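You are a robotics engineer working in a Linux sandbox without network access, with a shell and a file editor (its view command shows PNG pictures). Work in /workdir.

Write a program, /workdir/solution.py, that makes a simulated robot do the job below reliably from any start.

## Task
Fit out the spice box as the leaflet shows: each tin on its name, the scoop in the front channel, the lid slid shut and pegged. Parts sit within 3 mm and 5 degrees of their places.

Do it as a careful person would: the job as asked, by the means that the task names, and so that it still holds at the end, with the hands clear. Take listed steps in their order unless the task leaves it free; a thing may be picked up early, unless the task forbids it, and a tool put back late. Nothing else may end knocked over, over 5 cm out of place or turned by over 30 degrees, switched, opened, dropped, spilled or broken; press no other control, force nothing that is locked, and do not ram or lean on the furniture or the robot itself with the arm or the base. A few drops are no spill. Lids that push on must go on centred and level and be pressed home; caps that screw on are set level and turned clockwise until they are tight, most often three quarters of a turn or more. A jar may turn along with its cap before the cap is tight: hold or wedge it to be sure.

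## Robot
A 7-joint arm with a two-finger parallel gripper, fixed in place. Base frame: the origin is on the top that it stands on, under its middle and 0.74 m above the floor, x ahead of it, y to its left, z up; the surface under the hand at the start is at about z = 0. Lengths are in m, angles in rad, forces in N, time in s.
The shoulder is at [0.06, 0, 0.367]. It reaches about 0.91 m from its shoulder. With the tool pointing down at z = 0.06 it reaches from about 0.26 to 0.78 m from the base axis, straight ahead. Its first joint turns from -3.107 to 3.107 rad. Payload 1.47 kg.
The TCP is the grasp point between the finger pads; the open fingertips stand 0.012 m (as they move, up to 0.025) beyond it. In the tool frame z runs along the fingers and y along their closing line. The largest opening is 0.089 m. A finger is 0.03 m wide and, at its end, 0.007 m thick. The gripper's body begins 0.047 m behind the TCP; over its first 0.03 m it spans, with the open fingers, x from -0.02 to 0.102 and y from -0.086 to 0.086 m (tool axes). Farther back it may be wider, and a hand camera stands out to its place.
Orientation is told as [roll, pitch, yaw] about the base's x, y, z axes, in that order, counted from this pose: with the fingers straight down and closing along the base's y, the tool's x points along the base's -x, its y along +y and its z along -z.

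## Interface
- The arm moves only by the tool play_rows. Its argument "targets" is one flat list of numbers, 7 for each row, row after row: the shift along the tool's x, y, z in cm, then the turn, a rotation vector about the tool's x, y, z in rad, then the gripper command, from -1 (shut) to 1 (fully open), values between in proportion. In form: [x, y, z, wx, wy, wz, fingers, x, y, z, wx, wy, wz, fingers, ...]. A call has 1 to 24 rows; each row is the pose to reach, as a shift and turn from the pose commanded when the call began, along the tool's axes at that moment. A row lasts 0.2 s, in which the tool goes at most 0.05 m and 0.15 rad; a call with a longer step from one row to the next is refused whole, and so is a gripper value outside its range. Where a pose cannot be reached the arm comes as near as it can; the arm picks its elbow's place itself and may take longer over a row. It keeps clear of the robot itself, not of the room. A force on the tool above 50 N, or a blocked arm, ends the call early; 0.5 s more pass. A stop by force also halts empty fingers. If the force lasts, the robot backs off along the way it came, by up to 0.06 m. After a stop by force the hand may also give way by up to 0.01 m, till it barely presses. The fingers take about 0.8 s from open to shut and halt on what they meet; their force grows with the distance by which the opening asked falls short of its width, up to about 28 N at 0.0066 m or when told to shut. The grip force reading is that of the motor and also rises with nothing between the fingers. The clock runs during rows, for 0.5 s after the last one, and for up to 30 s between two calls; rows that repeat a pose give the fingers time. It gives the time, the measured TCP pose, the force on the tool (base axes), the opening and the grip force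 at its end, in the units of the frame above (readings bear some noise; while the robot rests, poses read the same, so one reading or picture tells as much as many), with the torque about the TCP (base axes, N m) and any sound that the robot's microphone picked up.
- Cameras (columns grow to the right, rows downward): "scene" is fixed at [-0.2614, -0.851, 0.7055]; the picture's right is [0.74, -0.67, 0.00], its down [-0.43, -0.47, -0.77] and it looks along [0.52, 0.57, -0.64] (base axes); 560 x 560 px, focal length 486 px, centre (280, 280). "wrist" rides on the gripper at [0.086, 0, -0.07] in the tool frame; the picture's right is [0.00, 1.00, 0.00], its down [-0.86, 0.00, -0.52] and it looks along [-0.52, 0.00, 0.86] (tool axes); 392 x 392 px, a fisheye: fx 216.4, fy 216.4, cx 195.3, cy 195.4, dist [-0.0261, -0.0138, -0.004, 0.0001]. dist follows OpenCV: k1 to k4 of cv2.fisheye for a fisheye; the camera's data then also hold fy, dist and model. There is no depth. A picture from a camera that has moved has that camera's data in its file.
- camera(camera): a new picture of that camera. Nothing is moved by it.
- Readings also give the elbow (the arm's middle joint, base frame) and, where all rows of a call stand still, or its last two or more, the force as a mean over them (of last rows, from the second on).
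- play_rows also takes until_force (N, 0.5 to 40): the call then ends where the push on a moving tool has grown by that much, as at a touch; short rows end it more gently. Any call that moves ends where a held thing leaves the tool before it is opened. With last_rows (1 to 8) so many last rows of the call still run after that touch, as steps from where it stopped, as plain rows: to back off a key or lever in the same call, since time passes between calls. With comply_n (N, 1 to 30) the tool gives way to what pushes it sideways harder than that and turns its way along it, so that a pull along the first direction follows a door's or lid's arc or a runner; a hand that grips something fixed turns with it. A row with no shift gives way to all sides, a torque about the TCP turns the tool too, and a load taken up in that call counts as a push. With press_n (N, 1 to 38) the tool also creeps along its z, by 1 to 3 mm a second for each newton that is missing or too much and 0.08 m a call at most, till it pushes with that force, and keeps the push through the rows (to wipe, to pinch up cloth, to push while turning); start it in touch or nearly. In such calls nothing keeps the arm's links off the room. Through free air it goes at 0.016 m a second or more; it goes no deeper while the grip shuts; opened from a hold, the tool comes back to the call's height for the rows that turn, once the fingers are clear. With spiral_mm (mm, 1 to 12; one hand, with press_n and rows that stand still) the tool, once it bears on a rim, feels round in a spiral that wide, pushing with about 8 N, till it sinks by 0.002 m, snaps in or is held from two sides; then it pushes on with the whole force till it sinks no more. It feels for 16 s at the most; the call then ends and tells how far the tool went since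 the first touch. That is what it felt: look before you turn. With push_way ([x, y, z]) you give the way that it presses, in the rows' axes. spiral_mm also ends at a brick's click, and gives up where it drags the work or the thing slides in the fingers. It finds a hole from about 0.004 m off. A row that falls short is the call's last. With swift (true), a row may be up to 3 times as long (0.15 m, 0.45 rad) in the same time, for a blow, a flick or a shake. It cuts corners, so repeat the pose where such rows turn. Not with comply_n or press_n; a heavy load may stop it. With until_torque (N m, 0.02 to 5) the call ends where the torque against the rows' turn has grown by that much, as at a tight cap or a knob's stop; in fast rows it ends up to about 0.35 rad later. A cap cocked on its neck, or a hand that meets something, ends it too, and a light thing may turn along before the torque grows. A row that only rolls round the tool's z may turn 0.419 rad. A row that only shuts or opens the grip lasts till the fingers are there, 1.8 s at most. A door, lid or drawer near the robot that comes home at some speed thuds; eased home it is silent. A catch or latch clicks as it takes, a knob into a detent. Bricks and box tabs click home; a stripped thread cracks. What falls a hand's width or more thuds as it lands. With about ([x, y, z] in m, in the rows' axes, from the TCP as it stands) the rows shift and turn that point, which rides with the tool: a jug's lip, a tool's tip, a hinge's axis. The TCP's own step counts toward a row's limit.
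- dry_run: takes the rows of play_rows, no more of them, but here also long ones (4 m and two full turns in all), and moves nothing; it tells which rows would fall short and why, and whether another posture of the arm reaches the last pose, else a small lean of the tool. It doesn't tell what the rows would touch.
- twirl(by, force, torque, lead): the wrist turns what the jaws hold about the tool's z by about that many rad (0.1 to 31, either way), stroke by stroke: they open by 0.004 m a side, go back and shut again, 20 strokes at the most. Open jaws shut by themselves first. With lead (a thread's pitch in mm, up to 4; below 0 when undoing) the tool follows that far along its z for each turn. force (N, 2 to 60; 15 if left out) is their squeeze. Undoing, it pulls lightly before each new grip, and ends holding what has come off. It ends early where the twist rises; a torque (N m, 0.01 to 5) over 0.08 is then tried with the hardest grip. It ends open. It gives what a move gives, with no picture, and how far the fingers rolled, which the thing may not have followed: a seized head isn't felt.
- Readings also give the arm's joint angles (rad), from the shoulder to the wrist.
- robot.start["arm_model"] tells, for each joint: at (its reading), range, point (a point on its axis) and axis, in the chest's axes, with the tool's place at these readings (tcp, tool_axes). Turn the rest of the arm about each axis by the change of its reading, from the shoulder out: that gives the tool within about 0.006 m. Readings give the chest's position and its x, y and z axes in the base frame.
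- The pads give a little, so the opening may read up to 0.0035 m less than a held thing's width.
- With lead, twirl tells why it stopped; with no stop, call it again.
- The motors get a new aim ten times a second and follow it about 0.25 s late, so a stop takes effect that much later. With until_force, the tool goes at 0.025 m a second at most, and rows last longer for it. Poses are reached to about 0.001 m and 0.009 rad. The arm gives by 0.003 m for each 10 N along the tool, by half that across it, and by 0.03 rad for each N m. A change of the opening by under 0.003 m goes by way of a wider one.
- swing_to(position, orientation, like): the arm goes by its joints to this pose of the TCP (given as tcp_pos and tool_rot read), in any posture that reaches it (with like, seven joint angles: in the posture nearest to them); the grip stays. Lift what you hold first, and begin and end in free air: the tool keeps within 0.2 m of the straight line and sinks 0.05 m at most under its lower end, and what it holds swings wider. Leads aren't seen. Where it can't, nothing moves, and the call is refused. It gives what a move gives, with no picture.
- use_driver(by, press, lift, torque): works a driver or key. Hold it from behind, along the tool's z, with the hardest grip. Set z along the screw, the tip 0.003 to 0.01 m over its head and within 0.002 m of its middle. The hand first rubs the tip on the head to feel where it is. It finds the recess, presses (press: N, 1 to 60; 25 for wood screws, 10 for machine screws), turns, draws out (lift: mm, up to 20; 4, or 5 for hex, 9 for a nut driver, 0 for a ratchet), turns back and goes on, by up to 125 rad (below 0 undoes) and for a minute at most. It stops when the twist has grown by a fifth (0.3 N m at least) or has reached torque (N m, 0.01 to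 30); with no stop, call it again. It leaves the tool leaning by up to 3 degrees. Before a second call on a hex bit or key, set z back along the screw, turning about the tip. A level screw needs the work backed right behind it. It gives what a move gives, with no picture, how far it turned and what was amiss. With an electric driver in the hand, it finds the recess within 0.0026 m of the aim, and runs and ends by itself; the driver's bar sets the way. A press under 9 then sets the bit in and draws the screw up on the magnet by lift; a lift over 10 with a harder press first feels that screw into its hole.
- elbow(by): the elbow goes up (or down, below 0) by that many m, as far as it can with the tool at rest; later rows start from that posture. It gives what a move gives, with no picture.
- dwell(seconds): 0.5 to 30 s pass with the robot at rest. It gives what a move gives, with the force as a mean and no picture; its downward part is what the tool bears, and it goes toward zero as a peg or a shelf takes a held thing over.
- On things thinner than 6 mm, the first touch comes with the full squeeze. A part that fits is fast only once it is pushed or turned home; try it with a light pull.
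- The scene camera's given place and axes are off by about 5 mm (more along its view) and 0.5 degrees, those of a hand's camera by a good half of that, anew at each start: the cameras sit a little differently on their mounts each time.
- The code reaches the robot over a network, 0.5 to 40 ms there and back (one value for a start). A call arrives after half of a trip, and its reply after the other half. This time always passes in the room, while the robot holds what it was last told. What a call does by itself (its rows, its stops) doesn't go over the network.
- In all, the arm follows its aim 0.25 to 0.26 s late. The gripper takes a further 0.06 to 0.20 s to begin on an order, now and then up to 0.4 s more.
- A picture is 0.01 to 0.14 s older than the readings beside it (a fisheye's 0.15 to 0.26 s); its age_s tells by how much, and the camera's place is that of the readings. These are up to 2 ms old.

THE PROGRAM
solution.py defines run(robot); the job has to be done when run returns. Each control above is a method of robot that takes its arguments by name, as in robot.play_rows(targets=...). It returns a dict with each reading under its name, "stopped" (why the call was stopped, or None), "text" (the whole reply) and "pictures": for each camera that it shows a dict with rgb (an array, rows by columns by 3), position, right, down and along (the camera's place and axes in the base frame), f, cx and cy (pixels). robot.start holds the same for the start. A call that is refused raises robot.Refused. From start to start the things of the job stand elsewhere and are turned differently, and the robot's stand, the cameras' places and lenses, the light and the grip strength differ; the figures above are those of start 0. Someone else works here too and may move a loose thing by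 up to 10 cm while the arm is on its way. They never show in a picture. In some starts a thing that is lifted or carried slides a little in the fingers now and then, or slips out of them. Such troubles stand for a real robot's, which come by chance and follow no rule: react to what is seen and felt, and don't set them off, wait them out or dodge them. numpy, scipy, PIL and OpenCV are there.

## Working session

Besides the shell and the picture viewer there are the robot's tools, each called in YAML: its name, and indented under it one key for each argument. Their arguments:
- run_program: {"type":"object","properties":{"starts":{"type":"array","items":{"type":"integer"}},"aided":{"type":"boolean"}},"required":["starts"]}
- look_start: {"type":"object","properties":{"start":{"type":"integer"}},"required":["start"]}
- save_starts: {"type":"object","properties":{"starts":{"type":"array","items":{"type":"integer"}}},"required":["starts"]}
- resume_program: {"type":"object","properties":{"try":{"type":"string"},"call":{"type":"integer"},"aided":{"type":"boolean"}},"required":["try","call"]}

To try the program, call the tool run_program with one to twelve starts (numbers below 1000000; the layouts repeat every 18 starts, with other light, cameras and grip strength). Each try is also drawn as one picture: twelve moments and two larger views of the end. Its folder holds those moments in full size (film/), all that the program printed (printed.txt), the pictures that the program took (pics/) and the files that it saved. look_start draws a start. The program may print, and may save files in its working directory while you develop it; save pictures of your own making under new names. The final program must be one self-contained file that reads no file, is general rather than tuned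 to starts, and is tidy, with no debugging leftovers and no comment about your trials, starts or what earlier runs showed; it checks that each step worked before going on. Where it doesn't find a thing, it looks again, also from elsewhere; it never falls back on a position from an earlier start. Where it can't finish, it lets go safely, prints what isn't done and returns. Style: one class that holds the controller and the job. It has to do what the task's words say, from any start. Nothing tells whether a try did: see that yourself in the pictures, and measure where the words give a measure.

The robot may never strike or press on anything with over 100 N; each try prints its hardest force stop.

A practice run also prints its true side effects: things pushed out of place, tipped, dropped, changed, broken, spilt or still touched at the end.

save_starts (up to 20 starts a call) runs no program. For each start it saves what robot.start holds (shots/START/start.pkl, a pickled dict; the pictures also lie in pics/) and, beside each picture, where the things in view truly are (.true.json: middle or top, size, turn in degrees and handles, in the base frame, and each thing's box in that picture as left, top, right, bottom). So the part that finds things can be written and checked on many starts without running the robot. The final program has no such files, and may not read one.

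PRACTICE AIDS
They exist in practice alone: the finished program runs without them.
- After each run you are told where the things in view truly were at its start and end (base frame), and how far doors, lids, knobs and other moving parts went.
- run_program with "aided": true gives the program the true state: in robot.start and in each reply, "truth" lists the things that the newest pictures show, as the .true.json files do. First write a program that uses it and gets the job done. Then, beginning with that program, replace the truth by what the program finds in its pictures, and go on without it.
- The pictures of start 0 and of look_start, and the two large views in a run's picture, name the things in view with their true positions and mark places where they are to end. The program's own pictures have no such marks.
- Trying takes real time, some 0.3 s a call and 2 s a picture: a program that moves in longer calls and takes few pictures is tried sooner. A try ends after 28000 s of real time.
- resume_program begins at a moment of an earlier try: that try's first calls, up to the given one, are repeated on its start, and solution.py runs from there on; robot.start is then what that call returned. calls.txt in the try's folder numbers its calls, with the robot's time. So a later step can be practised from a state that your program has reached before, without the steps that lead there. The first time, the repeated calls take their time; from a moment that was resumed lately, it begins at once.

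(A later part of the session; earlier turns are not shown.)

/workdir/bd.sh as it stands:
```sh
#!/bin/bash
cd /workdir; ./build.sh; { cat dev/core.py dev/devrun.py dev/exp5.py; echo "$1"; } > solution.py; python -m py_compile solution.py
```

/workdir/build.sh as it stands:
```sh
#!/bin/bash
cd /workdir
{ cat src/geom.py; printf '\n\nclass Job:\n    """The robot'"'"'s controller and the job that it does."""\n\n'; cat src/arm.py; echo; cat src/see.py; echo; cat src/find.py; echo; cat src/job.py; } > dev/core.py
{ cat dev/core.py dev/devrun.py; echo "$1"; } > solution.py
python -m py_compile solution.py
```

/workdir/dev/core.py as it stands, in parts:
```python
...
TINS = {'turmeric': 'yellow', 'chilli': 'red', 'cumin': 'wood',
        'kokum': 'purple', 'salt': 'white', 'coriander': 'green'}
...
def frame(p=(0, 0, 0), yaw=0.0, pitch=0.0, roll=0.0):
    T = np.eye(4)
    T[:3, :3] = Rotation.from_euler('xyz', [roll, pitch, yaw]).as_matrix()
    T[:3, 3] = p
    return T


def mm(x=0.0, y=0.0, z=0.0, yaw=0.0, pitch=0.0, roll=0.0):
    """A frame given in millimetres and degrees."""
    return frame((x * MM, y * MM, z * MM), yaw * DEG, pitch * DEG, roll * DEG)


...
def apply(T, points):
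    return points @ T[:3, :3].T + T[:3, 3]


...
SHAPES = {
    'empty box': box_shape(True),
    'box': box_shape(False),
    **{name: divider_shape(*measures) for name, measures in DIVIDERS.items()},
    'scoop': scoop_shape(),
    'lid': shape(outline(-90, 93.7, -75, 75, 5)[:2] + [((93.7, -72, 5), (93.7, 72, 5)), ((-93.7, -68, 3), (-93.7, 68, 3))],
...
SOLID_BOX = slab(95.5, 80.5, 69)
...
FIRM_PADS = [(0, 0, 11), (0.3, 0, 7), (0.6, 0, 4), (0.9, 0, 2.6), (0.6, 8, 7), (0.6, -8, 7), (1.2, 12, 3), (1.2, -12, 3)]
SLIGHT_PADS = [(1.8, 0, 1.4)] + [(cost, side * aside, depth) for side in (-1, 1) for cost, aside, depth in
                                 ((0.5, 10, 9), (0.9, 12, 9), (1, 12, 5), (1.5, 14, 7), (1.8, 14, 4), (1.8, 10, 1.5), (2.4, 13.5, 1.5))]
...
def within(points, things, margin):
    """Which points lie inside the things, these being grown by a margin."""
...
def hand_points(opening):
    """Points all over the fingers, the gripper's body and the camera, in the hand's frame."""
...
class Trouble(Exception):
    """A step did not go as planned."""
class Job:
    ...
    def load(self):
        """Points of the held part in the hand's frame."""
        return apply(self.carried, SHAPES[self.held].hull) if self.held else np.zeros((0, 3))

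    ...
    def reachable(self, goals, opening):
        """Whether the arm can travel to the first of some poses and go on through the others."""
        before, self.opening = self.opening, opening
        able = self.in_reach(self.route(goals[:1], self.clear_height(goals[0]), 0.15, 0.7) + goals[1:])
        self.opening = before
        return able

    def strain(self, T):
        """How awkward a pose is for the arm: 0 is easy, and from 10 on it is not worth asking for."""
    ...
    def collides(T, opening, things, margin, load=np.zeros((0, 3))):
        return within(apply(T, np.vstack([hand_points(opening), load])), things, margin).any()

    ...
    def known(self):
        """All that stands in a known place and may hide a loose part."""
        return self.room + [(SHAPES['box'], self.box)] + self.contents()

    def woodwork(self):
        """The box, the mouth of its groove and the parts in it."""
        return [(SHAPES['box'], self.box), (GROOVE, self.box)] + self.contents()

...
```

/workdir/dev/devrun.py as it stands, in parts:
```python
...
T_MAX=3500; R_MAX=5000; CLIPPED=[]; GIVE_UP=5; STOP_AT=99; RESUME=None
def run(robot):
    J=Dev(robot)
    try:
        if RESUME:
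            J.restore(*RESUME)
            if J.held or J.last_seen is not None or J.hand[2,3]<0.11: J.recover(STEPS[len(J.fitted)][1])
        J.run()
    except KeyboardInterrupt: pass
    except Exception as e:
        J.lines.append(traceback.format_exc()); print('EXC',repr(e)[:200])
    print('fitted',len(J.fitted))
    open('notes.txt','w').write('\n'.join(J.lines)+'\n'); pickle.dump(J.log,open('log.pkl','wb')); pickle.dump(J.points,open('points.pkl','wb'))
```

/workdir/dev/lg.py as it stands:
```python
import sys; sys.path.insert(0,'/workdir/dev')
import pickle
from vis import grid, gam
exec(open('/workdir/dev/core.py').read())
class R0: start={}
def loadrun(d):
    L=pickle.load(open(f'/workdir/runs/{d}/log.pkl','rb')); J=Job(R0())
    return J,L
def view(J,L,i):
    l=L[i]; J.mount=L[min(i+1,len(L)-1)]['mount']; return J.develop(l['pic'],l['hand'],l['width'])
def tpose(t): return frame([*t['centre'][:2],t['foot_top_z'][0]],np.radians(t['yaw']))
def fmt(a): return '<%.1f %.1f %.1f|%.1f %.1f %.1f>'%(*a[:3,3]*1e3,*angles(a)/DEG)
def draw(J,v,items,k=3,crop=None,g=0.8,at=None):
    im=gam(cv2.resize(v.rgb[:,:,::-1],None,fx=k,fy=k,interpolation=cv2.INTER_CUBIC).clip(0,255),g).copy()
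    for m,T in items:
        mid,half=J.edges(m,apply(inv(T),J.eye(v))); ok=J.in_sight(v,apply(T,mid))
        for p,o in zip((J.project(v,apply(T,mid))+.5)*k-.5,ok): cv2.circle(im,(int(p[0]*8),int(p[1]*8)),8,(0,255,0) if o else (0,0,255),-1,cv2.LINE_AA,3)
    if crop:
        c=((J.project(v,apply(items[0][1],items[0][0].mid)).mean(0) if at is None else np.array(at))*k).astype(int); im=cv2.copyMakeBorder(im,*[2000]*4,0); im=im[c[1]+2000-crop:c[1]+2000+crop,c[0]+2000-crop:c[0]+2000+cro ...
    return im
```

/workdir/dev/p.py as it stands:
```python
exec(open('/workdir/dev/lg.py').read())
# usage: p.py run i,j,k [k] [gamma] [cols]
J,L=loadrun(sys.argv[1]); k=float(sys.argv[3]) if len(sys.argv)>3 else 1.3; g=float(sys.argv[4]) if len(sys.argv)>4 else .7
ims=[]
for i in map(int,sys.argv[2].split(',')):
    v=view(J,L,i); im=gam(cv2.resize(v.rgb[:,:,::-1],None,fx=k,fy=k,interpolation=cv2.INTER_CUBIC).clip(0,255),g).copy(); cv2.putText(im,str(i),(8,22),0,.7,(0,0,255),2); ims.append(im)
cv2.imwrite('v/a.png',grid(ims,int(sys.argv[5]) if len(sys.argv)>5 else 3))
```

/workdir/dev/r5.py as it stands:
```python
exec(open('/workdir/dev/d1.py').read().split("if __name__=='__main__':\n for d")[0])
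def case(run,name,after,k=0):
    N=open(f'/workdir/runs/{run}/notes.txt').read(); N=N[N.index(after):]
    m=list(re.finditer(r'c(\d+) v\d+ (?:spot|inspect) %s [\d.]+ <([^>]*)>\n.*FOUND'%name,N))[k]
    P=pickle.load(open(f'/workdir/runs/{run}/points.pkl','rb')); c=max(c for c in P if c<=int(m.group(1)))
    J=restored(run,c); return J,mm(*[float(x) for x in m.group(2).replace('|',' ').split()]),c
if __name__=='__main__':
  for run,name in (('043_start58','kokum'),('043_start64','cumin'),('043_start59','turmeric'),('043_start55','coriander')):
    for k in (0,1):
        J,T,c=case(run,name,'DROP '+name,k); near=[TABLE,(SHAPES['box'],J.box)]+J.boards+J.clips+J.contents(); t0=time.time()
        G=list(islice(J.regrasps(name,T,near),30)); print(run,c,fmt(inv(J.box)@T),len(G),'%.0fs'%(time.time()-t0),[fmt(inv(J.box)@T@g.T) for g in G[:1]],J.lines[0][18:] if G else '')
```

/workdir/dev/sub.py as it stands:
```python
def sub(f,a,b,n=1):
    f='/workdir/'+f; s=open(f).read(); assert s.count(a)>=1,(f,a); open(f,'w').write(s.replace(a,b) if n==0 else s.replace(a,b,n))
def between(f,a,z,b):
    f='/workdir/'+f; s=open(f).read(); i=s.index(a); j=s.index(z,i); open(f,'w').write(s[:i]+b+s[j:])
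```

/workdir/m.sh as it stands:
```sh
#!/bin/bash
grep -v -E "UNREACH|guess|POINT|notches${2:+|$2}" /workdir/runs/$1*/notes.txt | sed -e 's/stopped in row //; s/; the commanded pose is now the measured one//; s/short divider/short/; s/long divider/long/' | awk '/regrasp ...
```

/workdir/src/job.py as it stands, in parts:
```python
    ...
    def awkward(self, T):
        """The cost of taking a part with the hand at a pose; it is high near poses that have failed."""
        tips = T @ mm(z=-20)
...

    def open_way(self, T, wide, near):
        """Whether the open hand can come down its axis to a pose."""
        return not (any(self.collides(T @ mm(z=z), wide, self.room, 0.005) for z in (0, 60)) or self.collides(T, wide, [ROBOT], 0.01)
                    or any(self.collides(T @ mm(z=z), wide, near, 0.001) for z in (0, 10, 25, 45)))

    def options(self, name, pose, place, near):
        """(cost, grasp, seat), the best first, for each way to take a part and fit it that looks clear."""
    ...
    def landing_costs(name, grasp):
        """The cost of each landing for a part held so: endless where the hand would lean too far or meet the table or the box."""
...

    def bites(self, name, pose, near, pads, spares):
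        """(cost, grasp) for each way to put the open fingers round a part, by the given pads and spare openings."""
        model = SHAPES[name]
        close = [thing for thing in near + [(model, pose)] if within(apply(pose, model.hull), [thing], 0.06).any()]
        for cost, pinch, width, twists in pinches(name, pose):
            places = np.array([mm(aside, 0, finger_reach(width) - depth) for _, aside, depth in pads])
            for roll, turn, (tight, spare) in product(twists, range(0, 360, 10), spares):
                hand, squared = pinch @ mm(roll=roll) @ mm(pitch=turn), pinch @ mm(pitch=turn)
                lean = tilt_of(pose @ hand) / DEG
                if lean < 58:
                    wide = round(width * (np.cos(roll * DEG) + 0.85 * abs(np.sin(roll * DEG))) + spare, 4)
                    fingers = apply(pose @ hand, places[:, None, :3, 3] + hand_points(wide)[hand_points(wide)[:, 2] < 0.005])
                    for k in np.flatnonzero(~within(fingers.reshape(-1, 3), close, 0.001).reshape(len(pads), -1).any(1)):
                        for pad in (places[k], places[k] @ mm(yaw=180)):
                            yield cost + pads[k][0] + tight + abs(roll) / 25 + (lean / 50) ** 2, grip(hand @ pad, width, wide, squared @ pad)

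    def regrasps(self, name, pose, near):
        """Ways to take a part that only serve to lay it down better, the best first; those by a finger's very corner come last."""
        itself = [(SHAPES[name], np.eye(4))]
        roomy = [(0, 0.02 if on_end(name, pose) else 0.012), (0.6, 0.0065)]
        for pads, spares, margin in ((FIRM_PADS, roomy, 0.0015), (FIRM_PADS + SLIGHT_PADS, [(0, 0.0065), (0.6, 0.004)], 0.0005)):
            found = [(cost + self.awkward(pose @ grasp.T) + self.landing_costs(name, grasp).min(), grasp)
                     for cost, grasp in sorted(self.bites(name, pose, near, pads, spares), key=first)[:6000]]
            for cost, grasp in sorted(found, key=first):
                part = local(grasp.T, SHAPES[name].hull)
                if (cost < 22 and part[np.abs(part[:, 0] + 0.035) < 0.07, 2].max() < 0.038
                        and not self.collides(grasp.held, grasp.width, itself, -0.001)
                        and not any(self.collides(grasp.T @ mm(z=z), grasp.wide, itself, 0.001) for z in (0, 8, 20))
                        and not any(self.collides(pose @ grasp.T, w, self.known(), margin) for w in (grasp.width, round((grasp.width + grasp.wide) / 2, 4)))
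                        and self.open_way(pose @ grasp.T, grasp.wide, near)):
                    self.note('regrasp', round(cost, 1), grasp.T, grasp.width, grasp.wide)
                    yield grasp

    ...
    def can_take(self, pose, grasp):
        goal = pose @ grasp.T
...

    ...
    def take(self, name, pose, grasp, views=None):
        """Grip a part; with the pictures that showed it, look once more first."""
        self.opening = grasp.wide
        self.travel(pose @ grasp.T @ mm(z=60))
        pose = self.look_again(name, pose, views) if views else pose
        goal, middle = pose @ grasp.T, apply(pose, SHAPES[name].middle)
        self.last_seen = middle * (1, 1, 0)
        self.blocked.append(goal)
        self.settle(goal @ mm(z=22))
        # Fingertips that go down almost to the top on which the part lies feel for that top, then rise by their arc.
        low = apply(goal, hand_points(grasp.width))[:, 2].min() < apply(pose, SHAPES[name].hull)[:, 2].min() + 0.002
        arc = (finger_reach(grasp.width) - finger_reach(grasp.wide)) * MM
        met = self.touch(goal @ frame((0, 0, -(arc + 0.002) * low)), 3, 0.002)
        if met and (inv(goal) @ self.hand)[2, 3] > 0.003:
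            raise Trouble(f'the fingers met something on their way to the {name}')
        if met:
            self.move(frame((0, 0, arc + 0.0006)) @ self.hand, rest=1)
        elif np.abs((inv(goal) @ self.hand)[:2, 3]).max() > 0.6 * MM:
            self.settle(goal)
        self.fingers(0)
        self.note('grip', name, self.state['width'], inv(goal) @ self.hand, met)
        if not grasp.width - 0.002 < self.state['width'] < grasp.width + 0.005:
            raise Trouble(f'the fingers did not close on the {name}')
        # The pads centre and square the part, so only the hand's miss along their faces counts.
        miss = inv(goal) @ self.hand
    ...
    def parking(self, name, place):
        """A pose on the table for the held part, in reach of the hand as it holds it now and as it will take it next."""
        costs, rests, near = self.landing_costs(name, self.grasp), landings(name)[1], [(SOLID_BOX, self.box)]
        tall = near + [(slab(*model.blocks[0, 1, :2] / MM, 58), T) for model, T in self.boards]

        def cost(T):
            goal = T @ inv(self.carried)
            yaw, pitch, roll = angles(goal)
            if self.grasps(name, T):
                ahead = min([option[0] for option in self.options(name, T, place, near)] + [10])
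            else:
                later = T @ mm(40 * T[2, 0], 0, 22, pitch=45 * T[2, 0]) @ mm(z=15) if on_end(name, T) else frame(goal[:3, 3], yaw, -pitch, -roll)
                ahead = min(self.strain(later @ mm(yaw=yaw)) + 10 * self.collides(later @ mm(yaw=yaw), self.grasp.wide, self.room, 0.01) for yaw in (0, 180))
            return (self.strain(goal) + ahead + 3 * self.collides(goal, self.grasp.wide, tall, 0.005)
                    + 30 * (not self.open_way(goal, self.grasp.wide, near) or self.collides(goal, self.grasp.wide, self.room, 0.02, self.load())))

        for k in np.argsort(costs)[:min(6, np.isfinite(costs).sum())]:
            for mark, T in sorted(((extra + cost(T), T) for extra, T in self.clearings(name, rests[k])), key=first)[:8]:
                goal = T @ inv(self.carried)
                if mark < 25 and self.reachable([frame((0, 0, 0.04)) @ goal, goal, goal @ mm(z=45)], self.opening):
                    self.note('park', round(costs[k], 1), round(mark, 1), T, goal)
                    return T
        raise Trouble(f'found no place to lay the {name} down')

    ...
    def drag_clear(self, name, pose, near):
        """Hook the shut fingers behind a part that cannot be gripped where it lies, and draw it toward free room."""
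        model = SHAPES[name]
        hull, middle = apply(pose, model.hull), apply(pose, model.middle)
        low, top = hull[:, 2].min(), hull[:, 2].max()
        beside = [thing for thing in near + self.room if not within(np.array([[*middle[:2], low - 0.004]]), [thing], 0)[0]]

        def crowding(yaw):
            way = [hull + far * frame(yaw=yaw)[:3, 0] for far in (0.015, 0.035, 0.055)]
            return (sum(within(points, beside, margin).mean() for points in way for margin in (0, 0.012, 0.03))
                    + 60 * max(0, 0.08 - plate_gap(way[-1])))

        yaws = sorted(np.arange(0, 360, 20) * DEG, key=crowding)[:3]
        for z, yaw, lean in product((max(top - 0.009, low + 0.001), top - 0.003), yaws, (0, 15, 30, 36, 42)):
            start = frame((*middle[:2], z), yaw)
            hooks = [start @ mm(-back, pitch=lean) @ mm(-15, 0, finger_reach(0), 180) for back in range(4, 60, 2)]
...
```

```bash
cd /workdir && cat > /tmp/e.py <<'EOF'
exec(open('/workdir/dev/sub.py').read())
f='src/job.py'
sub(f,'''    def open_way(self, T, wide, near):''','''    def open_way(self, T, wide, near, margin=0.001):''')
sub(f,'''near, 0.001) for z in (0, 10, 25, 45)))''','''near, margin) for z in (0, 10, 25, 45)))''')
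sub(f,'''    def bites(self, name, pose, near, pads, spares):''','''    def bites(self, name, pose, near, pads, spares, margin):''')
sub(f,'''close, 0.001).reshape''','''close, margin).reshape''')
between(f,'''        for pads, spares, margin in ((FIRM_PADS''','''            for cost, grasp in sorted(found''','''        for pads, spares, margin in ((FIRM_PADS, roomy, 0.001), (FIRM_PADS + SLIGHT_PADS, [(0, 0.0065), (0.6, 0.004)], 0.001),
                                     (FIRM_PADS + SLIGHT_PADS, [(0, 0.0032)], -0.0004)):
            found = [(cost + self.awkward(pose @ grasp.T) + self.landing_costs(name, grasp).min(), grasp)
                     for cost, grasp in sorted(self.bites(name, pose, near, pads, spares, margin), key=first)[:6000]]
            closing = 0.0015 if spares is roomy else margin - 0.0005
''')
sub(f,'''grasp.wide, itself, 0.001) for z''','''grasp.wide, itself, margin) for z''')
sub(f,'''self.known(), margin) for w in''','''self.known(), closing) for w in''')
sub(f,'''and self.open_way(pose @ grasp.T, grasp.wide, near)):''','''and self.open_way(pose @ grasp.T, grasp.wide, near, margin)):''')
sub(f,'''            return (self.strain(goal) + ahead + 3 * self.collides(goal, self.grasp.wide, tall, 0.005)
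''','''            return (self.strain(goal) + ahead + 3 * self.collides(goal, self.grasp.wide, tall, 0.005)
                    + sum(1.5 for p in self.emptied if np.linalg.norm((p - apply(T, SHAPES[name].middle))[:2]) < 0.04)
''')
sub(f,'''                if mark < 25 and self.reachable([frame((0, 0, 0.04)) @ goal, goal, goal @ mm(z=45)], self.opening):
''','''                later = self.options(name, T, place, near)[:4]
                if (mark < 25 and self.reachable([frame((0, 0, 0.04)) @ goal, goal, goal @ mm(z=45)], self.opening)
                        and (not later or any(self.can_take(T, grasp) for _, grasp, _ in later))):
''')
EOF
python /tmp/e.py; cat dev/sub.py; ./build.sh "" && python dev/r5.py
```

```text
def sub(f,a,b,n=1):
    f='/workdir/'+f; s=open(f).read(); assert s.count(a)>=1,(f,a); open(f,'w').write(s.replace(a,b) if n==0 else s.replace(a,b,n))
def between(f,a,z,b):
    f='/workdir/'+f; s=open(f).read(); i=s.index(a); j=s.index(z,i); open(f,'w').write(s[:i]+b+s[j:])
043_start58 376 <-57.3 -22.7 25.1|100.9 48.0 0.0> 27 7s ['<-62.6 4.3 81.4|-79.1 -18.0 0.0>'] asp 4.1 <-23.4 0.0 58.1|180.0 30.0 0.0> 0.014 0.0172
043_start58 376 <-57.7 -22.0 26.2|101.8 46.1 0.0> 30 7s ['<-54.9 -4.0 75.9|-82.5 53.5 -18.3>'] asp 11.1 <-24.0 -6.4 46.8|15.0 80.0 -180.0> 0.014 0.018
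043_start64 330 <53.0 22.0 31.0|88.9 65.2 0.0> 30 4s ['<52.9 17.1 77.4|178.9 0.0 -24.8>'] asp 5.2 <-44.2 -0.0 15.0|90.0 -0.0 -90.0> 0.03 0.0365
043_start64 330 <55.2 34.2 25.7|88.5 46.6 0.0> 2 5s ['<55.9 60.3 82.7|-91.5 -16.6 0.0>'] asp 4.1 <-23.4 0.0 58.1|180.0 30.0 0.0> 0.014 0.0172
043_start59 220 <-39.2 -8.8 33.4|0.0 90.0 174.2> 30 3s ['<-52.8 -23.8 80.1|-84.2 0.0 0.0>'] asp 7.3 <-46.7 13.5 15.0|90.0 -0.0 -90.0> 0.03 0.034
043_start59 220 <-39.2 -8.6 33.4|0.0 90.0 173.8> 30 4s ['<-53.0 -20.2 80.1|-83.8 0.0 0.0>'] asp 6.7 <-46.7 10.0 15.0|90.0 -0.0 -90.0> 0.03 0.034
043_start55 507 <54.3 -30.9 33.4|0.0 90.0 -86.2> 30 3s ['<55.3 -15.9 79.0|-3.8 -0.0 0.0>'] asp 5.2 <-45.6 0.0 15.0|-90.0 0.0 90.0> 0.03 0.0365
043_start55 507 <54.9 -31.7 33.4|0.0 90.0 -87.1> 30 3s ['<55.7 -16.7 79.0|-2.9 -0.0 0.0>'] asp 5.2 <-45.6 0.0 15.0|-90.0 0.0 90.0> 0.03 0.0365
```

```bash
cd /workdir && cat > /tmp/e.py <<'EOF'
exec(open('/workdir/dev/sub.py').read())
f='src/job.py'
sub(f,'''        # Fingertips that go down almost to the top on which the part lies feel for that top, then rise by their arc.
        low = apply(goal, hand_points(grasp.width))[:, 2].min() < apply(pose, SHAPES[name].hull)[:, 2].min() + 0.002
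''','''        # Fingertips that go down almost to a top feel for that top, then rise by their arc.
        low = (apply(goal, hand_points(grasp.width))[:, 2].min() < apply(pose, SHAPES[name].hull)[:, 2].min() + 0.002
               or self.collides(mm(z=-2.5) @ goal, grasp.width, self.woodwork(), 0))
''')
sub(f,'''arc + 0.0006''','''arc + 0.0005''')
sub(f,'''        low, top = hull[:, 2].min(), hull[:, 2].max()
''','''        low, top = hull[:, 2].min(), hull[:, 2].max()
        if name in TINS and within(middle[None], [(SOLID_BOX, self.box)], -0.02)[0]:
            raise Trouble(f'the {name} is stuck in a cell')
''')
EOF
python /tmp/e.py; ./bd.sh "GIVE_UP=5; PDROP=0; T_MAX=3000; R_MAX=900; STOP_AT=7; RESUME=('043_start58',376)"; grep -n "POINT" runs/043_start{58,64,59,55}/notes.txt | awk -F: '{print $1,$3}' | grep -E "c(376|330|220|507) "; head -3 runs/043_start58/calls.txt; ls runs/043_start58
```

```text
runs/043_start58/notes.txt  534 c376 v39 POINT 6
runs/043_start64/notes.txt  486 c330 v40 POINT 5
runs/043_start59/notes.txt  327 c220 v26 POINT 3
runs/043_start55/notes.txt  745 c507 v56 POINT 8
1 0.8 s play_rows
2 1.7 s play_rows
3 2.8 s play_rows
calls.txt
film
film.png
log.pkl
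notes.txt
pics
points.pkl
printed.txt
solution.py
```

```bash
cd /workdir && python - <<'EOF'
exec(open('/workdir/dev/sub.py').read())
for f in ('dev/devrun.py','dev/exp5.py'):
    sub(f,'''def run(robot):
''','''def run(robot):
    global RESUME, STOP_AT
    if isinstance(RESUME,dict): *RESUME,STOP_AT=RESUME[min(RESUME,key=lambda t:abs(t-robot.start['t']))]
''')
EOF
./bd.sh "GIVE_UP=5; PDROP=0; T_MAX=3000; R_MAX=700; RESUME={534:('043_start58',376,7),486:('043_start64',330,6),327:('043_start59',220,4),745:('043_start55',507,9)}"
```

```text
(no output)
```

resume_program:
  try: "043_start58"
  call: 376
  aided: true

```text
start 58: the program crashed; ended at 533 s after 0 calls; force stops 0; side effects: none; picture: runs/044_start58/film.png
truly, at the start (base frame, m): spice box middle [0.287, 0.159, 0.035], turned -85.0 degrees; long divider middle [0.404, -0.099, 0.032], turned -89.0 degrees; short divider middle [0.463, -0.028, 0.032], turned -89.0 degrees; short divider middle [0.465, -0.168, 0.032], turned -89.0 degrees; turmeric tin middle [0.338, 0.449, 0.033], turned 160.0 degrees; chilli tin middle [0.392, 0.349, 0.033], turned -103.0 degrees; cumin tin middle [0.353, 0.522, 0.033], turned -30.0 degrees; kokum tin middle [0.421, 0.42, 0.033], turned -179.0 degrees; salt tin middle [0.296, 0.369, 0.033], turned -156.0 degrees; coriander tin middle [0.424, 0.51, 0.033], turned -121.0 degrees; spice scoop middle [0.241, 0.462, 0.022], turned -101.0 degrees; sliding lid middle [0.267, -0.078, 0.024], turned -89.0 degrees; lid peg middle [0.252, -0.263, 0.018], turned 81.0 degrees; tin board middle [0.334, 0.444, 0.008], turned -101.0 degrees; spice box leaflet middle [0.6, 0.276, 0.133], turned -91.0 degrees
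truly, at the end (base frame, m): spice box middle [0.287, 0.16, 0.035], turned -85.0 degrees; long divider middle [0.304, 0.165, 0.032], turned 95.0 degrees; short divider middle [0.301, 0.193, 0.032], turned 5.0 degrees; short divider middle [0.306, 0.136, 0.032], turned 5.0 degrees; turmeric tin middle [0.326, 0.225, 0.033], turned -85.0 degrees; chilli tin middle [0.332, 0.168, 0.033], turned -84.0 degrees; cumin tin middle [0.336, 0.111, 0.033], turned -86.0 degrees; kokum tin middle [0.275, 0.22, 0.041], turned -64.0 degrees; salt tin middle [0.296, 0.369, 0.033], turned -156.0 degrees; coriander tin middle [0.424, 0.51, 0.033], turned -121.0 degrees; spice scoop middle [0.241, 0.462, 0.022], turned -101.0 degrees; sliding lid middle [0.266, -0.078, 0.024], turned -89.0 degrees; lid peg middle [0.252, -0.263, 0.018], turned 81.0 degrees; tin board middle [0.334, 0.444, 0.008], turned -101.0 degrees; spice box leaflet middle [0.6, 0.276, 0.133], turned -91.0 degrees; divider board middle [0.339, -0.1, 0.016], turned -89.0 degrees
Traceback (most recent call last):
  File "solution.py", line 2129, in run
    J=Dropper(robot); J.rng=np.random.default_rng(int(robot.start['pictures']['scene']['rgb'].astype(int).sum())+SEED)
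                                                      ~~~~~~~~~~~~~~~~~~~~~~~^^^^^^^^^
KeyError: 'scene'
```

resume_program:
  try: "043_start64"
  call: 330
  aided: true

```text
start 64: the program crashed; ended at 486 s after 0 calls; force stops 0; side effects: none; picture: runs/045_start64/film.png
truly, at the start (base frame, m): spice box middle [0.307, -0.151, 0.035], turned -93.0 degrees; long divider middle [0.399, -0.431, 0.032], turned -93.0 degrees; short divider middle [0.462, -0.364, 0.032], turned -93.0 degrees; short divider middle [0.455, -0.504, 0.032], turned -93.0 degrees; turmeric tin middle [0.317, 0.102, 0.033], turned -74.0 degrees; chilli tin middle [0.401, 0.019, 0.033], turned -92.0 degrees; cumin tin middle [0.318, 0.184, 0.033], turned -83.0 degrees; kokum tin middle [0.402, 0.101, 0.033], turned -101.0 degrees; salt tin middle [0.316, 0.02, 0.033], turned -65.0 degrees; coriander tin middle [0.403, 0.183, 0.033], turned -110.0 degrees; spice scoop middle [0.232, 0.102, 0.022], turned -90.0 degrees; sliding lid middle [0.263, -0.4, 0.024], turned -93.0 degrees; lid peg middle [0.247, -0.612, 0.018], turned 150.0 degrees; divider board middle [0.334, -0.427, 0.016], turned -93.0 degrees; spice box leaflet middle [0.612, -0.026, 0.133], turned -87.0 degrees
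truly, at the end (base frame, m): spice box middle [0.308, -0.151, 0.035], turned -93.0 degrees; long divider middle [0.324, -0.148, 0.032], turned -93.0 degrees; short divider middle [0.327, -0.121, 0.032], turned -3.0 degrees; short divider middle [0.323, -0.178, 0.032], turned -3.0 degrees; turmeric tin middle [0.357, -0.094, 0.033], turned -93.0 degrees; chilli tin middle [0.353, -0.151, 0.033], turned -92.0 degrees; cumin tin middle [0.355, -0.208, 0.041], turned -102.0 degrees; kokum tin middle [0.402, 0.101, 0.033], turned -101.0 degrees; salt tin middle [0.316, 0.02, 0.033], turned -65.0 degrees; coriander tin middle [0.403, 0.183, 0.033], turned -110.0 degrees; spice scoop middle [0.232, 0.102, 0.022], turned -90.0 degrees; sliding lid middle [0.264, -0.4, 0.024], turned -93.0 degrees; lid peg middle [0.247, -0.612, 0.018], turned 150.0 degrees; divider board middle [0.335, -0.428, 0.016], turned -93.0 degrees; spice box leaflet middle [0.612, -0.026, 0.133], turned -87.0 degrees; tin board middle [0.327, 0.101, 0.008], turned -90.0 degrees
Traceback (most recent call last):
  File "solution.py", line 2129, in run
    J=Dropper(robot); J.rng=np.random.default_rng(int(robot.start['pictures']['scene']['rgb'].astype(int).sum())+SEED)
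                                                      ~~~~~~~~~~~~~~~~~~~~~~~^^^^^^^^^
KeyError: 'scene'
```

resume_program:
  try: "043_start59"
  call: 220
  aided: true

```text
start 59: the program crashed; ended at 327 s after 0 calls; force stops 0; side effects: none; picture: runs/046_start59/film.png
truly, at the start (base frame, m): spice box middle [0.274, 0.172, 0.035], turned -96.0 degrees; long divider middle [0.354, -0.086, 0.032], turned -90.0 degrees; short divider middle [0.415, -0.016, 0.032], turned -90.0 degrees; short divider middle [0.414, -0.156, 0.032], turned -90.0 degrees; turmeric tin middle [0.279, 0.457, 0.033], turned -57.0 degrees; chilli tin middle [0.384, 0.403, 0.033], turned -75.0 degrees; cumin tin middle [0.255, 0.536, 0.033], turned -66.0 degrees; kokum tin middle [0.36, 0.481, 0.033], turned -84.0 degrees; salt tin middle [0.303, 0.379, 0.033], turned -48.0 degrees; coriander tin middle [0.337, 0.56, 0.033], turned -93.0 degrees; spice scoop middle [0.212, 0.445, 0.021], turned 93.0 degrees; sliding lid middle [0.217, -0.061, 0.024], turned -90.0 degrees; lid peg middle [0.222, -0.281, 0.018], turned -67.0 degrees; spice box leaflet middle [0.566, 0.298, 0.133], turned -91.0 degrees; divider board middle [0.289, -0.085, 0.016], turned -90.0 degrees; tin board middle [0.289, 0.46, 0.008], turned -73.0 degrees
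truly, at the end (base frame, m): spice box middle [0.274, 0.172, 0.035], turned -96.0 degrees; long divider middle [0.291, 0.173, 0.032], turned 84.0 degrees; short divider middle [0.294, 0.202, 0.032], turned -6.0 degrees; short divider middle [0.288, 0.146, 0.032], turned -6.0 degrees; turmeric tin middle [0.269, 0.234, 0.034], turned -1.0 degrees; chilli tin middle [0.384, 0.403, 0.033], turned -75.0 degrees; cumin tin middle [0.255, 0.536, 0.033], turned -66.0 degrees; kokum tin middle [0.36, 0.481, 0.033], turned -84.0 degrees; salt tin middle [0.303, 0.379, 0.033], turned -48.0 degrees; coriander tin middle [0.337, 0.56, 0.033], turned -93.0 degrees; spice scoop middle [0.212, 0.445, 0.021], turned 93.0 degrees; sliding lid middle [0.216, -0.061, 0.024], turned -90.0 degrees; lid peg middle [0.222, -0.281, 0.018], turned -67.0 degrees; tin board middle [0.289, 0.46, 0.008], turned -73.0 degrees; spice box leaflet middle [0.566, 0.298, 0.133], turned -91.0 degrees; divider board middle [0.288, -0.085, 0.016], turned -90.0 degrees
Traceback (most recent call last):
  File "solution.py", line 2129, in run
    J=Dropper(robot); J.rng=np.random.default_rng(int(robot.start['pictures']['scene']['rgb'].astype(int).sum())+SEED)
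                                                      ~~~~~~~~~~~~~~~~~~~~~~~^^^^^^^^^
KeyError: 'scene'
```

resume_program:
  try: "043_start55"
  call: 507
  aided: true

```text
start 55: the program crashed; ended at 745 s after 0 calls; force stops 0; side effects: none; picture: runs/047_start55/film.png
truly, at the start (base frame, m): spice box middle [0.296, 0.128, 0.035], turned -90.0 degrees; long divider middle [0.353, -0.13, 0.032], turned -93.0 degrees; short divider middle [0.417, -0.063, 0.032], turned -93.0 degrees; short divider middle [0.409, -0.203, 0.032], turned -93.0 degrees; turmeric tin middle [0.297, 0.386, 0.033], turned -72.0 degrees; chilli tin middle [0.385, 0.308, 0.033], turned -90.0 degrees; cumin tin middle [0.293, 0.468, 0.033], turned -81.0 degrees; kokum tin middle [0.381, 0.377, 0.033], turned -120.0 degrees; salt tin middle [0.3, 0.304, 0.033], turned -63.0 degrees; coriander tin middle [0.378, 0.471, 0.033], turned -108.0 degrees; spice scoop middle [0.212, 0.383, 0.022], turned -88.0 degrees; sliding lid middle [0.217, -0.099, 0.024], turned -93.0 degrees; lid peg middle [0.269, -0.336, 0.018], turned -102.0 degrees; divider board middle [0.288, -0.127, 0.016], turned -93.0 degrees
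truly, at the end (base frame, m): spice box middle [0.296, 0.128, 0.035], turned -90.0 degrees; long divider middle [0.314, 0.132, 0.032], turned 90.0 degrees; short divider middle [0.313, 0.104, 0.032], turned 0.0 degrees; short divider middle [0.314, 0.161, 0.032], turned 0.0 degrees; turmeric tin middle [0.341, 0.19, 0.033], turned -90.0 degrees; chilli tin middle [0.342, 0.133, 0.033], turned -89.0 degrees; cumin tin middle [0.342, 0.075, 0.033], turned -90.0 degrees; kokum tin middle [0.284, 0.189, 0.033], turned -90.0 degrees; salt tin middle [0.285, 0.132, 0.033], turned -90.0 degrees; coriander tin middle [0.288, 0.073, 0.033], turned -94.0 degrees; spice scoop middle [0.212, 0.383, 0.022], turned -88.0 degrees; sliding lid middle [0.217, -0.099, 0.024], turned -93.0 degrees; lid peg middle [0.269, -0.336, 0.018], turned -102.0 degrees; divider board middle [0.288, -0.127, 0.016], turned -93.0 degrees; tin board middle [0.307, 0.387, 0.008], turned -88.0 degrees; spice box leaflet middle [0.582, 0.225, 0.133], turned -92.0 degrees
Traceback (most recent call last):
  File "solution.py", line 2129, in run
    J=Dropper(robot); J.rng=np.random.default_rng(int(robot.start['pictures']['scene']['rgb'].astype(int).sum())+SEED)
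                                                      ~~~~~~~~~~~~~~~~~~~~~~~^^^^^^^^^
KeyError: 'scene'
```

```bash
cd /workdir && ./build.sh "GIVE_UP=5; T_MAX=3000; R_MAX=700; RESUME={534:('043_start58',376,7),486:('043_start64',330,6),327:('043_start59',220,4),745:('043_start55',507,9)}"
```

```text
(no output)
```

resume_program:
  try: "043_start58"
  call: 376
  aided: true

```text
start 58: the program ran to its end; ended at 756 s after 131 calls; force stops 0; side effects: none; picture: runs/048_start58/film.png
truly, at the start (base frame, m): spice box middle [0.287, 0.159, 0.035], turned -85.0 degrees; long divider middle [0.404, -0.099, 0.032], turned -89.0 degrees; short divider middle [0.463, -0.028, 0.032], turned -89.0 degrees; short divider middle [0.465, -0.168, 0.032], turned -89.0 degrees; turmeric tin middle [0.338, 0.449, 0.033], turned 160.0 degrees; chilli tin middle [0.392, 0.349, 0.033], turned -103.0 degrees; cumin tin middle [0.353, 0.522, 0.033], turned -30.0 degrees; kokum tin middle [0.421, 0.42, 0.033], turned -179.0 degrees; salt tin middle [0.296, 0.369, 0.033], turned -156.0 degrees; coriander tin middle [0.424, 0.51, 0.033], turned -121.0 degrees; spice scoop middle [0.241, 0.462, 0.022], turned -101.0 degrees; sliding lid middle [0.267, -0.078, 0.024], turned -89.0 degrees; lid peg middle [0.252, -0.263, 0.018], turned 81.0 degrees; tin board middle [0.334, 0.444, 0.008], turned -101.0 degrees; spice box leaflet middle [0.6, 0.276, 0.133], turned -91.0 degrees
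truly, at the end (base frame, m): spice box middle [0.286, 0.16, 0.035], turned -85.0 degrees; long divider middle [0.302, 0.165, 0.032], turned 95.0 degrees; short divider middle [0.3, 0.193, 0.032], turned 5.0 degrees; short divider middle [0.305, 0.137, 0.032], turned 5.0 degrees; turmeric tin middle [0.325, 0.225, 0.033], turned -84.0 degrees; chilli tin middle [0.331, 0.168, 0.033], turned -84.0 degrees; cumin tin middle [0.335, 0.112, 0.033], turned -85.0 degrees; kokum tin middle [0.268, 0.219, 0.033], turned -85.0 degrees; salt tin middle [0.296, 0.369, 0.033], turned -156.0 degrees; coriander tin middle [0.424, 0.51, 0.033], turned -121.0 degrees; spice scoop middle [0.241, 0.462, 0.022], turned -101.0 degrees; sliding lid middle [0.266, -0.078, 0.024], turned -89.0 degrees; lid peg middle [0.252, -0.263, 0.018], turned 81.0 degrees; divider board middle [0.339, -0.1, 0.016], turned -89.0 degrees; tin board middle [0.334, 0.444, 0.008], turned -101.0 degrees; spice box leaflet middle [0.6, 0.276, 0.133], turned -91.0 degrees
Mishap: the kokum slipped out of the fingers.
fitted 7
```

resume_program:
  try: "043_start64"
  call: 330
  aided: true

```text
start 64: the program ran to its end; ended at 948 s after 241 calls; force stops 0; side effects: none; picture: runs/049_start64/film.png
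truly, at the start (base frame, m): spice box middle [0.307, -0.151, 0.035], turned -93.0 degrees; long divider middle [0.399, -0.431, 0.032], turned -93.0 degrees; short divider middle [0.462, -0.364, 0.032], turned -93.0 degrees; short divider middle [0.455, -0.504, 0.032], turned -93.0 degrees; turmeric tin middle [0.317, 0.102, 0.033], turned -74.0 degrees; chilli tin middle [0.401, 0.019, 0.033], turned -92.0 degrees; cumin tin middle [0.318, 0.184, 0.033], turned -83.0 degrees; kokum tin middle [0.402, 0.101, 0.033], turned -101.0 degrees; salt tin middle [0.316, 0.02, 0.033], turned -65.0 degrees; coriander tin middle [0.403, 0.183, 0.033], turned -110.0 degrees; spice scoop middle [0.232, 0.102, 0.022], turned -90.0 degrees; sliding lid middle [0.263, -0.4, 0.024], turned -93.0 degrees; lid peg middle [0.247, -0.612, 0.018], turned 150.0 degrees; divider board middle [0.334, -0.427, 0.016], turned -93.0 degrees; spice box leaflet middle [0.612, -0.026, 0.133], turned -87.0 degrees
truly, at the end (base frame, m): spice box middle [0.308, -0.151, 0.035], turned -93.0 degrees; long divider middle [0.326, -0.148, 0.032], turned -93.0 degrees; short divider middle [0.327, -0.12, 0.032], turned -3.0 degrees; short divider middle [0.324, -0.177, 0.032], turned -3.0 degrees; turmeric tin middle [0.357, -0.094, 0.033], turned -92.0 degrees; chilli tin middle [0.353, -0.15, 0.033], turned -92.0 degrees; cumin tin middle [0.352, -0.206, 0.033], turned -93.0 degrees; kokum tin middle [0.402, 0.101, 0.033], turned -101.0 degrees; salt tin middle [0.316, 0.02, 0.033], turned -65.0 degrees; coriander tin middle [0.403, 0.183, 0.033], turned -110.0 degrees; spice scoop middle [0.232, 0.102, 0.022], turned -90.0 degrees; sliding lid middle [0.264, -0.4, 0.024], turned -93.0 degrees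; lid peg middle [0.247, -0.612, 0.018], turned 150.0 degrees; divider board middle [0.335, -0.428, 0.016], turned -93.0 degrees; tin board middle [0.327, 0.101, 0.008], turned -90.0 degrees; spice box leaflet middle [0.612, -0.026, 0.133], turned -87.0 degrees
Mishap: the fingers did not close on the cumin.
Mishap: the fingers met something on their way to the cumin.
Mishap: the fingers met something on their way to the cumin.
fitted 6
```

resume_program:
  try: "043_start59"
  call: 220
  aided: true

```text
start 59: the program ran to its end; ended at 667 s after 190 calls; force stops 2, the hardest at 50 N; side effects: sp turmeric is still touched; picture: runs/050_start59/film.png
truly, at the start (base frame, m): spice box middle [0.274, 0.172, 0.035], turned -96.0 degrees; long divider middle [0.354, -0.086, 0.032], turned -90.0 degrees; short divider middle [0.415, -0.016, 0.032], turned -90.0 degrees; short divider middle [0.414, -0.156, 0.032], turned -90.0 degrees; turmeric tin middle [0.279, 0.457, 0.033], turned -57.0 degrees; chilli tin middle [0.384, 0.403, 0.033], turned -75.0 degrees; cumin tin middle [0.255, 0.536, 0.033], turned -66.0 degrees; kokum tin middle [0.36, 0.481, 0.033], turned -84.0 degrees; salt tin middle [0.303, 0.379, 0.033], turned -48.0 degrees; coriander tin middle [0.337, 0.56, 0.033], turned -93.0 degrees; spice scoop middle [0.212, 0.445, 0.021], turned 93.0 degrees; sliding lid middle [0.217, -0.061, 0.024], turned -90.0 degrees; lid peg middle [0.222, -0.281, 0.018], turned -67.0 degrees; spice box leaflet middle [0.566, 0.298, 0.133], turned -91.0 degrees; divider board middle [0.289, -0.085, 0.016], turned -90.0 degrees; tin board middle [0.289, 0.46, 0.008], turned -73.0 degrees
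truly, at the end (base frame, m): spice box middle [0.275, 0.152, 0.035], turned -97.0 degrees; long divider middle [0.292, 0.153, 0.032], turned 83.0 degrees; short divider middle [0.295, 0.182, 0.032], turned -7.0 degrees; short divider middle [0.289, 0.125, 0.032], turned -7.0 degrees; turmeric tin middle [0.273, 0.21, 0.033], turned -7.0 degrees; chilli tin middle [0.384, 0.403, 0.033], turned -75.0 degrees; cumin tin middle [0.255, 0.536, 0.033], turned -66.0 degrees; kokum tin middle [0.36, 0.481, 0.033], turned -84.0 degrees; salt tin middle [0.303, 0.379, 0.033], turned -48.0 degrees; coriander tin middle [0.337, 0.56, 0.033], turned -93.0 degrees; spice scoop middle [0.212, 0.445, 0.021], turned 93.0 degrees; sliding lid middle [0.216, -0.062, 0.024], turned -91.0 degrees; lid peg middle [0.222, -0.281, 0.018], turned -67.0 degrees; tin board middle [0.289, 0.46, 0.008], turned -73.0 degrees; spice box leaflet middle [0.566, 0.298, 0.133], turned -91.0 degrees; divider board middle [0.288, -0.087, 0.016], turned -91.0 degrees
Mishap: the fingers did not close on the turmeric.
Mishap: the fingers did not close on the turmeric.
Mishap: the fingers did not close on the turmeric.
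Mishap: the fingers did not close on the turmeric.
Mishap: the fingers did not close on the turmeric.
fitted 3
```

resume_program:
  try: "043_start55"
  call: 507
  aided: true

```text
start 55: the program ran to its end; ended at 1017 s after 142 calls; force stops 1, the hardest at 50 N; side effects: none; picture: runs/051_start55/film.png
truly, at the start (base frame, m): spice box middle [0.296, 0.128, 0.035], turned -90.0 degrees; long divider middle [0.353, -0.13, 0.032], turned -93.0 degrees; short divider middle [0.417, -0.063, 0.032], turned -93.0 degrees; short divider middle [0.409, -0.203, 0.032], turned -93.0 degrees; turmeric tin middle [0.297, 0.386, 0.033], turned -72.0 degrees; chilli tin middle [0.385, 0.308, 0.033], turned -90.0 degrees; cumin tin middle [0.293, 0.468, 0.033], turned -81.0 degrees; kokum tin middle [0.381, 0.377, 0.033], turned -120.0 degrees; salt tin middle [0.3, 0.304, 0.033], turned -63.0 degrees; coriander tin middle [0.378, 0.471, 0.033], turned -108.0 degrees; spice scoop middle [0.212, 0.383, 0.022], turned -88.0 degrees; sliding lid middle [0.217, -0.099, 0.024], turned -93.0 degrees; lid peg middle [0.269, -0.336, 0.018], turned -102.0 degrees; divider board middle [0.288, -0.127, 0.016], turned -93.0 degrees
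truly, at the end (base frame, m): spice box middle [0.272, 0.134, 0.035], turned -99.0 degrees; long divider middle [0.29, 0.135, 0.032], turned 81.0 degrees; short divider middle [0.286, 0.107, 0.032], turned -9.0 degrees; short divider middle [0.294, 0.163, 0.032], turned -8.0 degrees; turmeric tin middle [0.327, 0.188, 0.033], turned -98.0 degrees; chilli tin middle [0.319, 0.132, 0.033], turned -98.0 degrees; cumin tin middle [0.311, 0.075, 0.033], turned -97.0 degrees; kokum tin middle [0.269, 0.195, 0.033], turned -98.0 degrees; salt tin middle [0.262, 0.139, 0.033], turned -98.0 degrees; coriander tin middle [0.252, 0.084, 0.033], turned -104.0 degrees; spice scoop middle [0.212, 0.383, 0.022], turned -88.0 degrees; sliding lid middle [0.217, -0.099, 0.024], turned -93.0 degrees; divider board middle [0.288, -0.127, 0.016], turned -93.0 degrees; tin board middle [0.307, 0.387, 0.008], turned -88.0 degrees; spice box leaflet middle [0.582, 0.225, 0.133], turned -92.0 degrees
Mishap: the fingers did not close on the coriander.
Mishap: the fingers did not close on the coriander.
Mishap: the fingers did not close on the coriander.
Mishap: the fingers did not close on the coriander.
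Mishap: the fingers did not close on the coriander.
fitted 8
```

```bash
cd /workdir && for r in 050 051; do ./m.sh $r "truth|spot" | head -40; done; ./m.sh 049 "truth|spot" | head -40
```

```text
 351 c239 v4 inspect turmeric 0.38 <272.2 235.9 69.7|7.8 8.6 180.0>
 372 c248 v7 inspect turmeric 0.39 <289.3 230.9 26.5|172.8 46.5 0.0>
 392 c258 v10 regrasp 6.7 <-46.7 10.0 15.0|90.0 -0.0 -90.0> 0.03 0.034 #1
 415 c266 v10 STOP 1: the force on the tool passed its limit at 50 N (the readings are from after the stop) <257.6 226.8 80.3|179.4 -0.1 -0.2>
 416 c267 v10 grip turmeric 0.0 <0.4 -0.4 0.3|-0.1 -0.1 -0.2> True
 416 c267 v10 TROUBLE the fingers did not close on the turmeric
 438 c287 v15 inspect turmeric 0.42 <265.0 222.2 55.7|-13.0 0.0 180.0>
 460 c296 v18 inspect turmeric 0.33 <277.6 225.8 92.1|-98.9 13.8 -180.0>
 485 c308 v21 regrasp 6.7 <-46.8 0.0 15.0|90.0 -0.0 -90.0> 0.03 0.034 #1
 515 c323 v21 STOP 2: the held thing left the tool <269.4 222.2 80.5|176.0 0.1 0.0>
 515 c323 v21 grip turmeric 0.0001 <0.1 0.3 0.3|0.0 0.1 0.0> False
 515 c323 v21 TROUBLE the fingers did not close on the turmeric
 516 c324 v21 STOP 3: the held thing left the tool <271.3 223.8 88.4|176.0 0.2 -0.1>
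 537 c342 v26 inspect turmeric 0.7 <268.9 207.8 33.0|86.1 89.6 0.0>
 537 c342 v26 regrasp 7.3 <-46.7 -13.5 15.0|90.0 -0.0 -90.0> 0.03 0.034 #1
 567 c351 v26 STOP 1: the force on the tool passed its limit at 50 N (the readings are from after the stop) <283.1 221.8 80.5|175.9 -0.2 -0.5>
 568 c352 v26 grip turmeric 0.0 <0.2 -0.4 0.8|-0.2 -0.2 -0.2> False
 568 c352 v26 TROUBLE the fingers did not close on the turmeric
 588 c369 v31 inspect turmeric 0.67 <269.1 199.3 33.0|-95.3 88.9 -180.0>
 588 c369 v31 regrasp 6.9 <-49.9 -4.8 15.0|-110.0 0.0 90.0> 0.03 0.0365 #1
 620 c380 v31 grip turmeric 0.0 <0.1 0.3 1.5|-0.1 -0.1 0.7> False q [ 0.7  0.1  0.1  2.8 -1.6  0.3 -0.8]
 620 c380 v31 TROUBLE the fingers did not close on the turmeric
 621 c381 v31 STOP 3: the held thing left the tool <271.9 214.7 88.8|-5.0 -20.0 -0.7> q [ 0.7  0.1  0.1  2.8 -1.5  0.3 -0.8]
 645 c400 v36 regrasp 5.2 <-45.6 0.0 15.0|90.0 -0.0 -90.0> 0.03 0.0365 #1
 667 c410 v36 grip turmeric 0.0 <-0.9 -1.7 1.5|0.1 0.3 0.0> False
 667 c410 v36 TROUBLE the fingers did not close on the turmeric
 772 c526 v4 inspect coriander 0.57 <264.6 75.4 33.4|0.0 90.0 4.0>
 772 c526 v4 regrasp 5.2 <-45.6 0.0 15.0|-90.0 0.0 90.0> 0.03 0.0365 #1
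 806 c536 v4 STOP 1: the force on the tool passed its limit at 50 N (the readings are from after the stop) <280.0 74.9 80.4|-93.8 0.0 0.0>
 806 c537 v4 grip coriander 0.0001 <-0.7 0.5 1.4|0.2 0.0 -0.0> True
 806 c537 v4 TROUBLE the fingers did not close on the coriander
 830 c554 v9 inspect coriander 0.59 <258.2 77.9 33.4|0.0 90.0 4.0>
 830 c554 v9 regrasp 6.1 <-46.7 10.0 15.0|-90.0 0.0 90.0> 0.03 0.0365 #1
 864 c563 v9 grip coriander 0.0 <-0.4 0.3 0.2|-0.1 0.0 -0.0> True
 864 c563 v9 TROUBLE the fingers did not close on the coriander
 865 c564 v9 STOP 3: the held thing left the tool <273.8 87.2 88.2|-94.2 0.1 0.0>
 886 c580 v14 inspect coriander 0.54 <253.0 81.0 32.6|-7.1 89.3 0.0>
 886 c580 v14 regrasp 6.8 <-48.7 -9.3 15.0|-100.0 0.0 90.0> 0.03 0.0365 #1
 924 c594 v14 grip coriander 0.0002 <-0.6 0.2 1.3|0.1 -0.2 -0.0> True
 924 c594 v14 TROUBLE the fingers did not close on the coriander
 944 c611 v19 inspect coriander 0.61 <245.5 84.4 32.2|-9.3 89.2 0.0>
 944 c611 v19 regrasp 6.3 <-46.8 0.0 15.0|-90.0 0.0 90.0> 0.03 0.0365 #1
 971 c619 v19 STOP 1: the held thing left the tool <258.8 82.3 80.3|-99.4 0.1 0.8>
 971 c619 v19 grip coriander 0.0001 <-0.1 -0.9 1.2|-0.1 0.1 0.0> True
 971 c619 v19 TROUBLE the fingers did not close on the coriander
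 993 c637 v24 regrasp 6.2 <-46.7 10.0 15.0|-90.0 0.0 90.0> 0.03 0.0365 #1
1017 c649 v24 grip coriander 0.0 <0.1 -0.1 0.4|-0.1 -0.3 0.2> False
1017 c649 v24 TROUBLE the fingers did not close on the coriander
 508 c347 v4 inspect cumin 0.39 <344.6 -203.1 25.1|-11.6 39.1 0.0>
 531 c356 v7 inspect cumin 0.41 <319.4 -203.3 57.3|176.3 83.1 180.0>
 552 c365 v10 inspect cumin 0.34 <330.3 -195.2 34.4|-19.1 65.4 0.0>
 552 c365 v10 regrasp 4.4 <-37.2 -0.0 15.0|90.0 -0.0 -90.0> 0.03 0.042 #1
 578 c373 v10 grip cumin 0.0001 <-0.3 0.5 0.3|0.1 -0.2 -0.1> False
 578 c373 v10 TROUBLE the fingers did not close on the cumin
 600 c391 v15 inspect cumin 0.32 <321.7 -208.4 54.4|-179.4 85.2 -180.0>
 621 c400 v18 inspect cumin 0.35 <331.4 -197.1 38.8|-16.5 64.8 0.0>
 644 c409 v21 inspect cumin 0.48 <339.2 -208.1 26.6|0.0 45.2 0.0>
 644 c409 v21 regrasp 4.1 <-23.4 0.0 58.1|180.0 30.0 0.0> 0.014 0.0205 #1
 671 c415 v21 TROUBLE the fingers met something on their way to the cumin
 693 c434 v26 inspect cumin 0.41 <345.9 -207.3 23.5|-6.7 35.7 0.0>
 717 c444 v29 inspect cumin 0.48 <340.4 -208.0 25.1|-4.1 41.5 -0.0>
 739 c454 v32 inspect cumin 0.3 <327.9 -209.2 52.6|-1.2 89.3 0.0>
 739 c454 v32 regrasp 5.1 <-18.8 0.0 57.6|180.0 20.0 0.0> 0.014 0.026 #1
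 760 c459 v32 TROUBLE the fingers met something on their way to the cumin
 780 c477 v37 inspect cumin 0.49 <339.6 -208.1 24.3|-3.4 42.6 0.0>
 800 c486 v40 inspect cumin 0.48 <340.9 -208.3 26.8|-3.9 44.1 0.0>
 822 c496 v43 inspect cumin 0.47 <340.3 -208.4 26.5|-3.3 44.8 -0.0>
 822 c496 v43 regrasp 8.8 <-21.4 0.0 57.6|180.0 30.0 0.0> 0.014 0.026 #1
 847 c503 v43 grip cumin 0.0134 <0.2 0.0 1.4|-0.1 0.2 -0.3> False
 851 c509 v43 park 0.4 2.2 <100.0 -280.0 0.0|-20.0 0.0 0.0> <79.1 -272.4 58.7|160.0 30.2 0.0>
 868 c513 v43 laid <99.5 -280.5 1.2|-20.0 -0.3 -0.1> q [-2.   0.2  0.3  2.8  1.5  0.5 -2.9]
 895 c532 v47 near lid <264.3 -398.5 10.0|85.3 0.0 0.0>
 895 c533 v47 take cumin 0.0 <100.8 -279.8 59.5|148.5 0.0 0.0>
 912 c542 v48 grip cumin 0.0136 <-0.6 0.4 -0.2|0.2 0.1 0.3> False
 920 c549 v49 hold cumin 0.75 <0.1 -0.4 0.8|-0.0 -0.2 -0.3> 0.75 <0.1 -0.4 0.8|-0.0 -0.2 -0.3>
 931 c554 v49 down cumin <0.6 -0.7 0.9|-0.1 -0.3 -0.3>
 948 c571 v50 seated cumin 0.8 0.55 <-0.4 1.4 0.1|0.0 0.0 0.0>
```

```bash
cd /workdir && python dev/p.py 051_start55 2,3,4,7 2 1 2; python - <<'EOF'
import pickle
L=pickle.load(open('/workdir/runs/051_start55/log.pkl','rb'))
print([t for t in L[3]['truth'] if 'cori' in t['name']])
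EOF
```

```text
[{'name': 'coriander tin', 'centre': [0.288, 0.073, 0.033], 'size': [0.047, 0.047, 0.046], 'yaw': -94.0, 'tilt': 90, 'foot_top_z': [0.004, 0.062]}]
```

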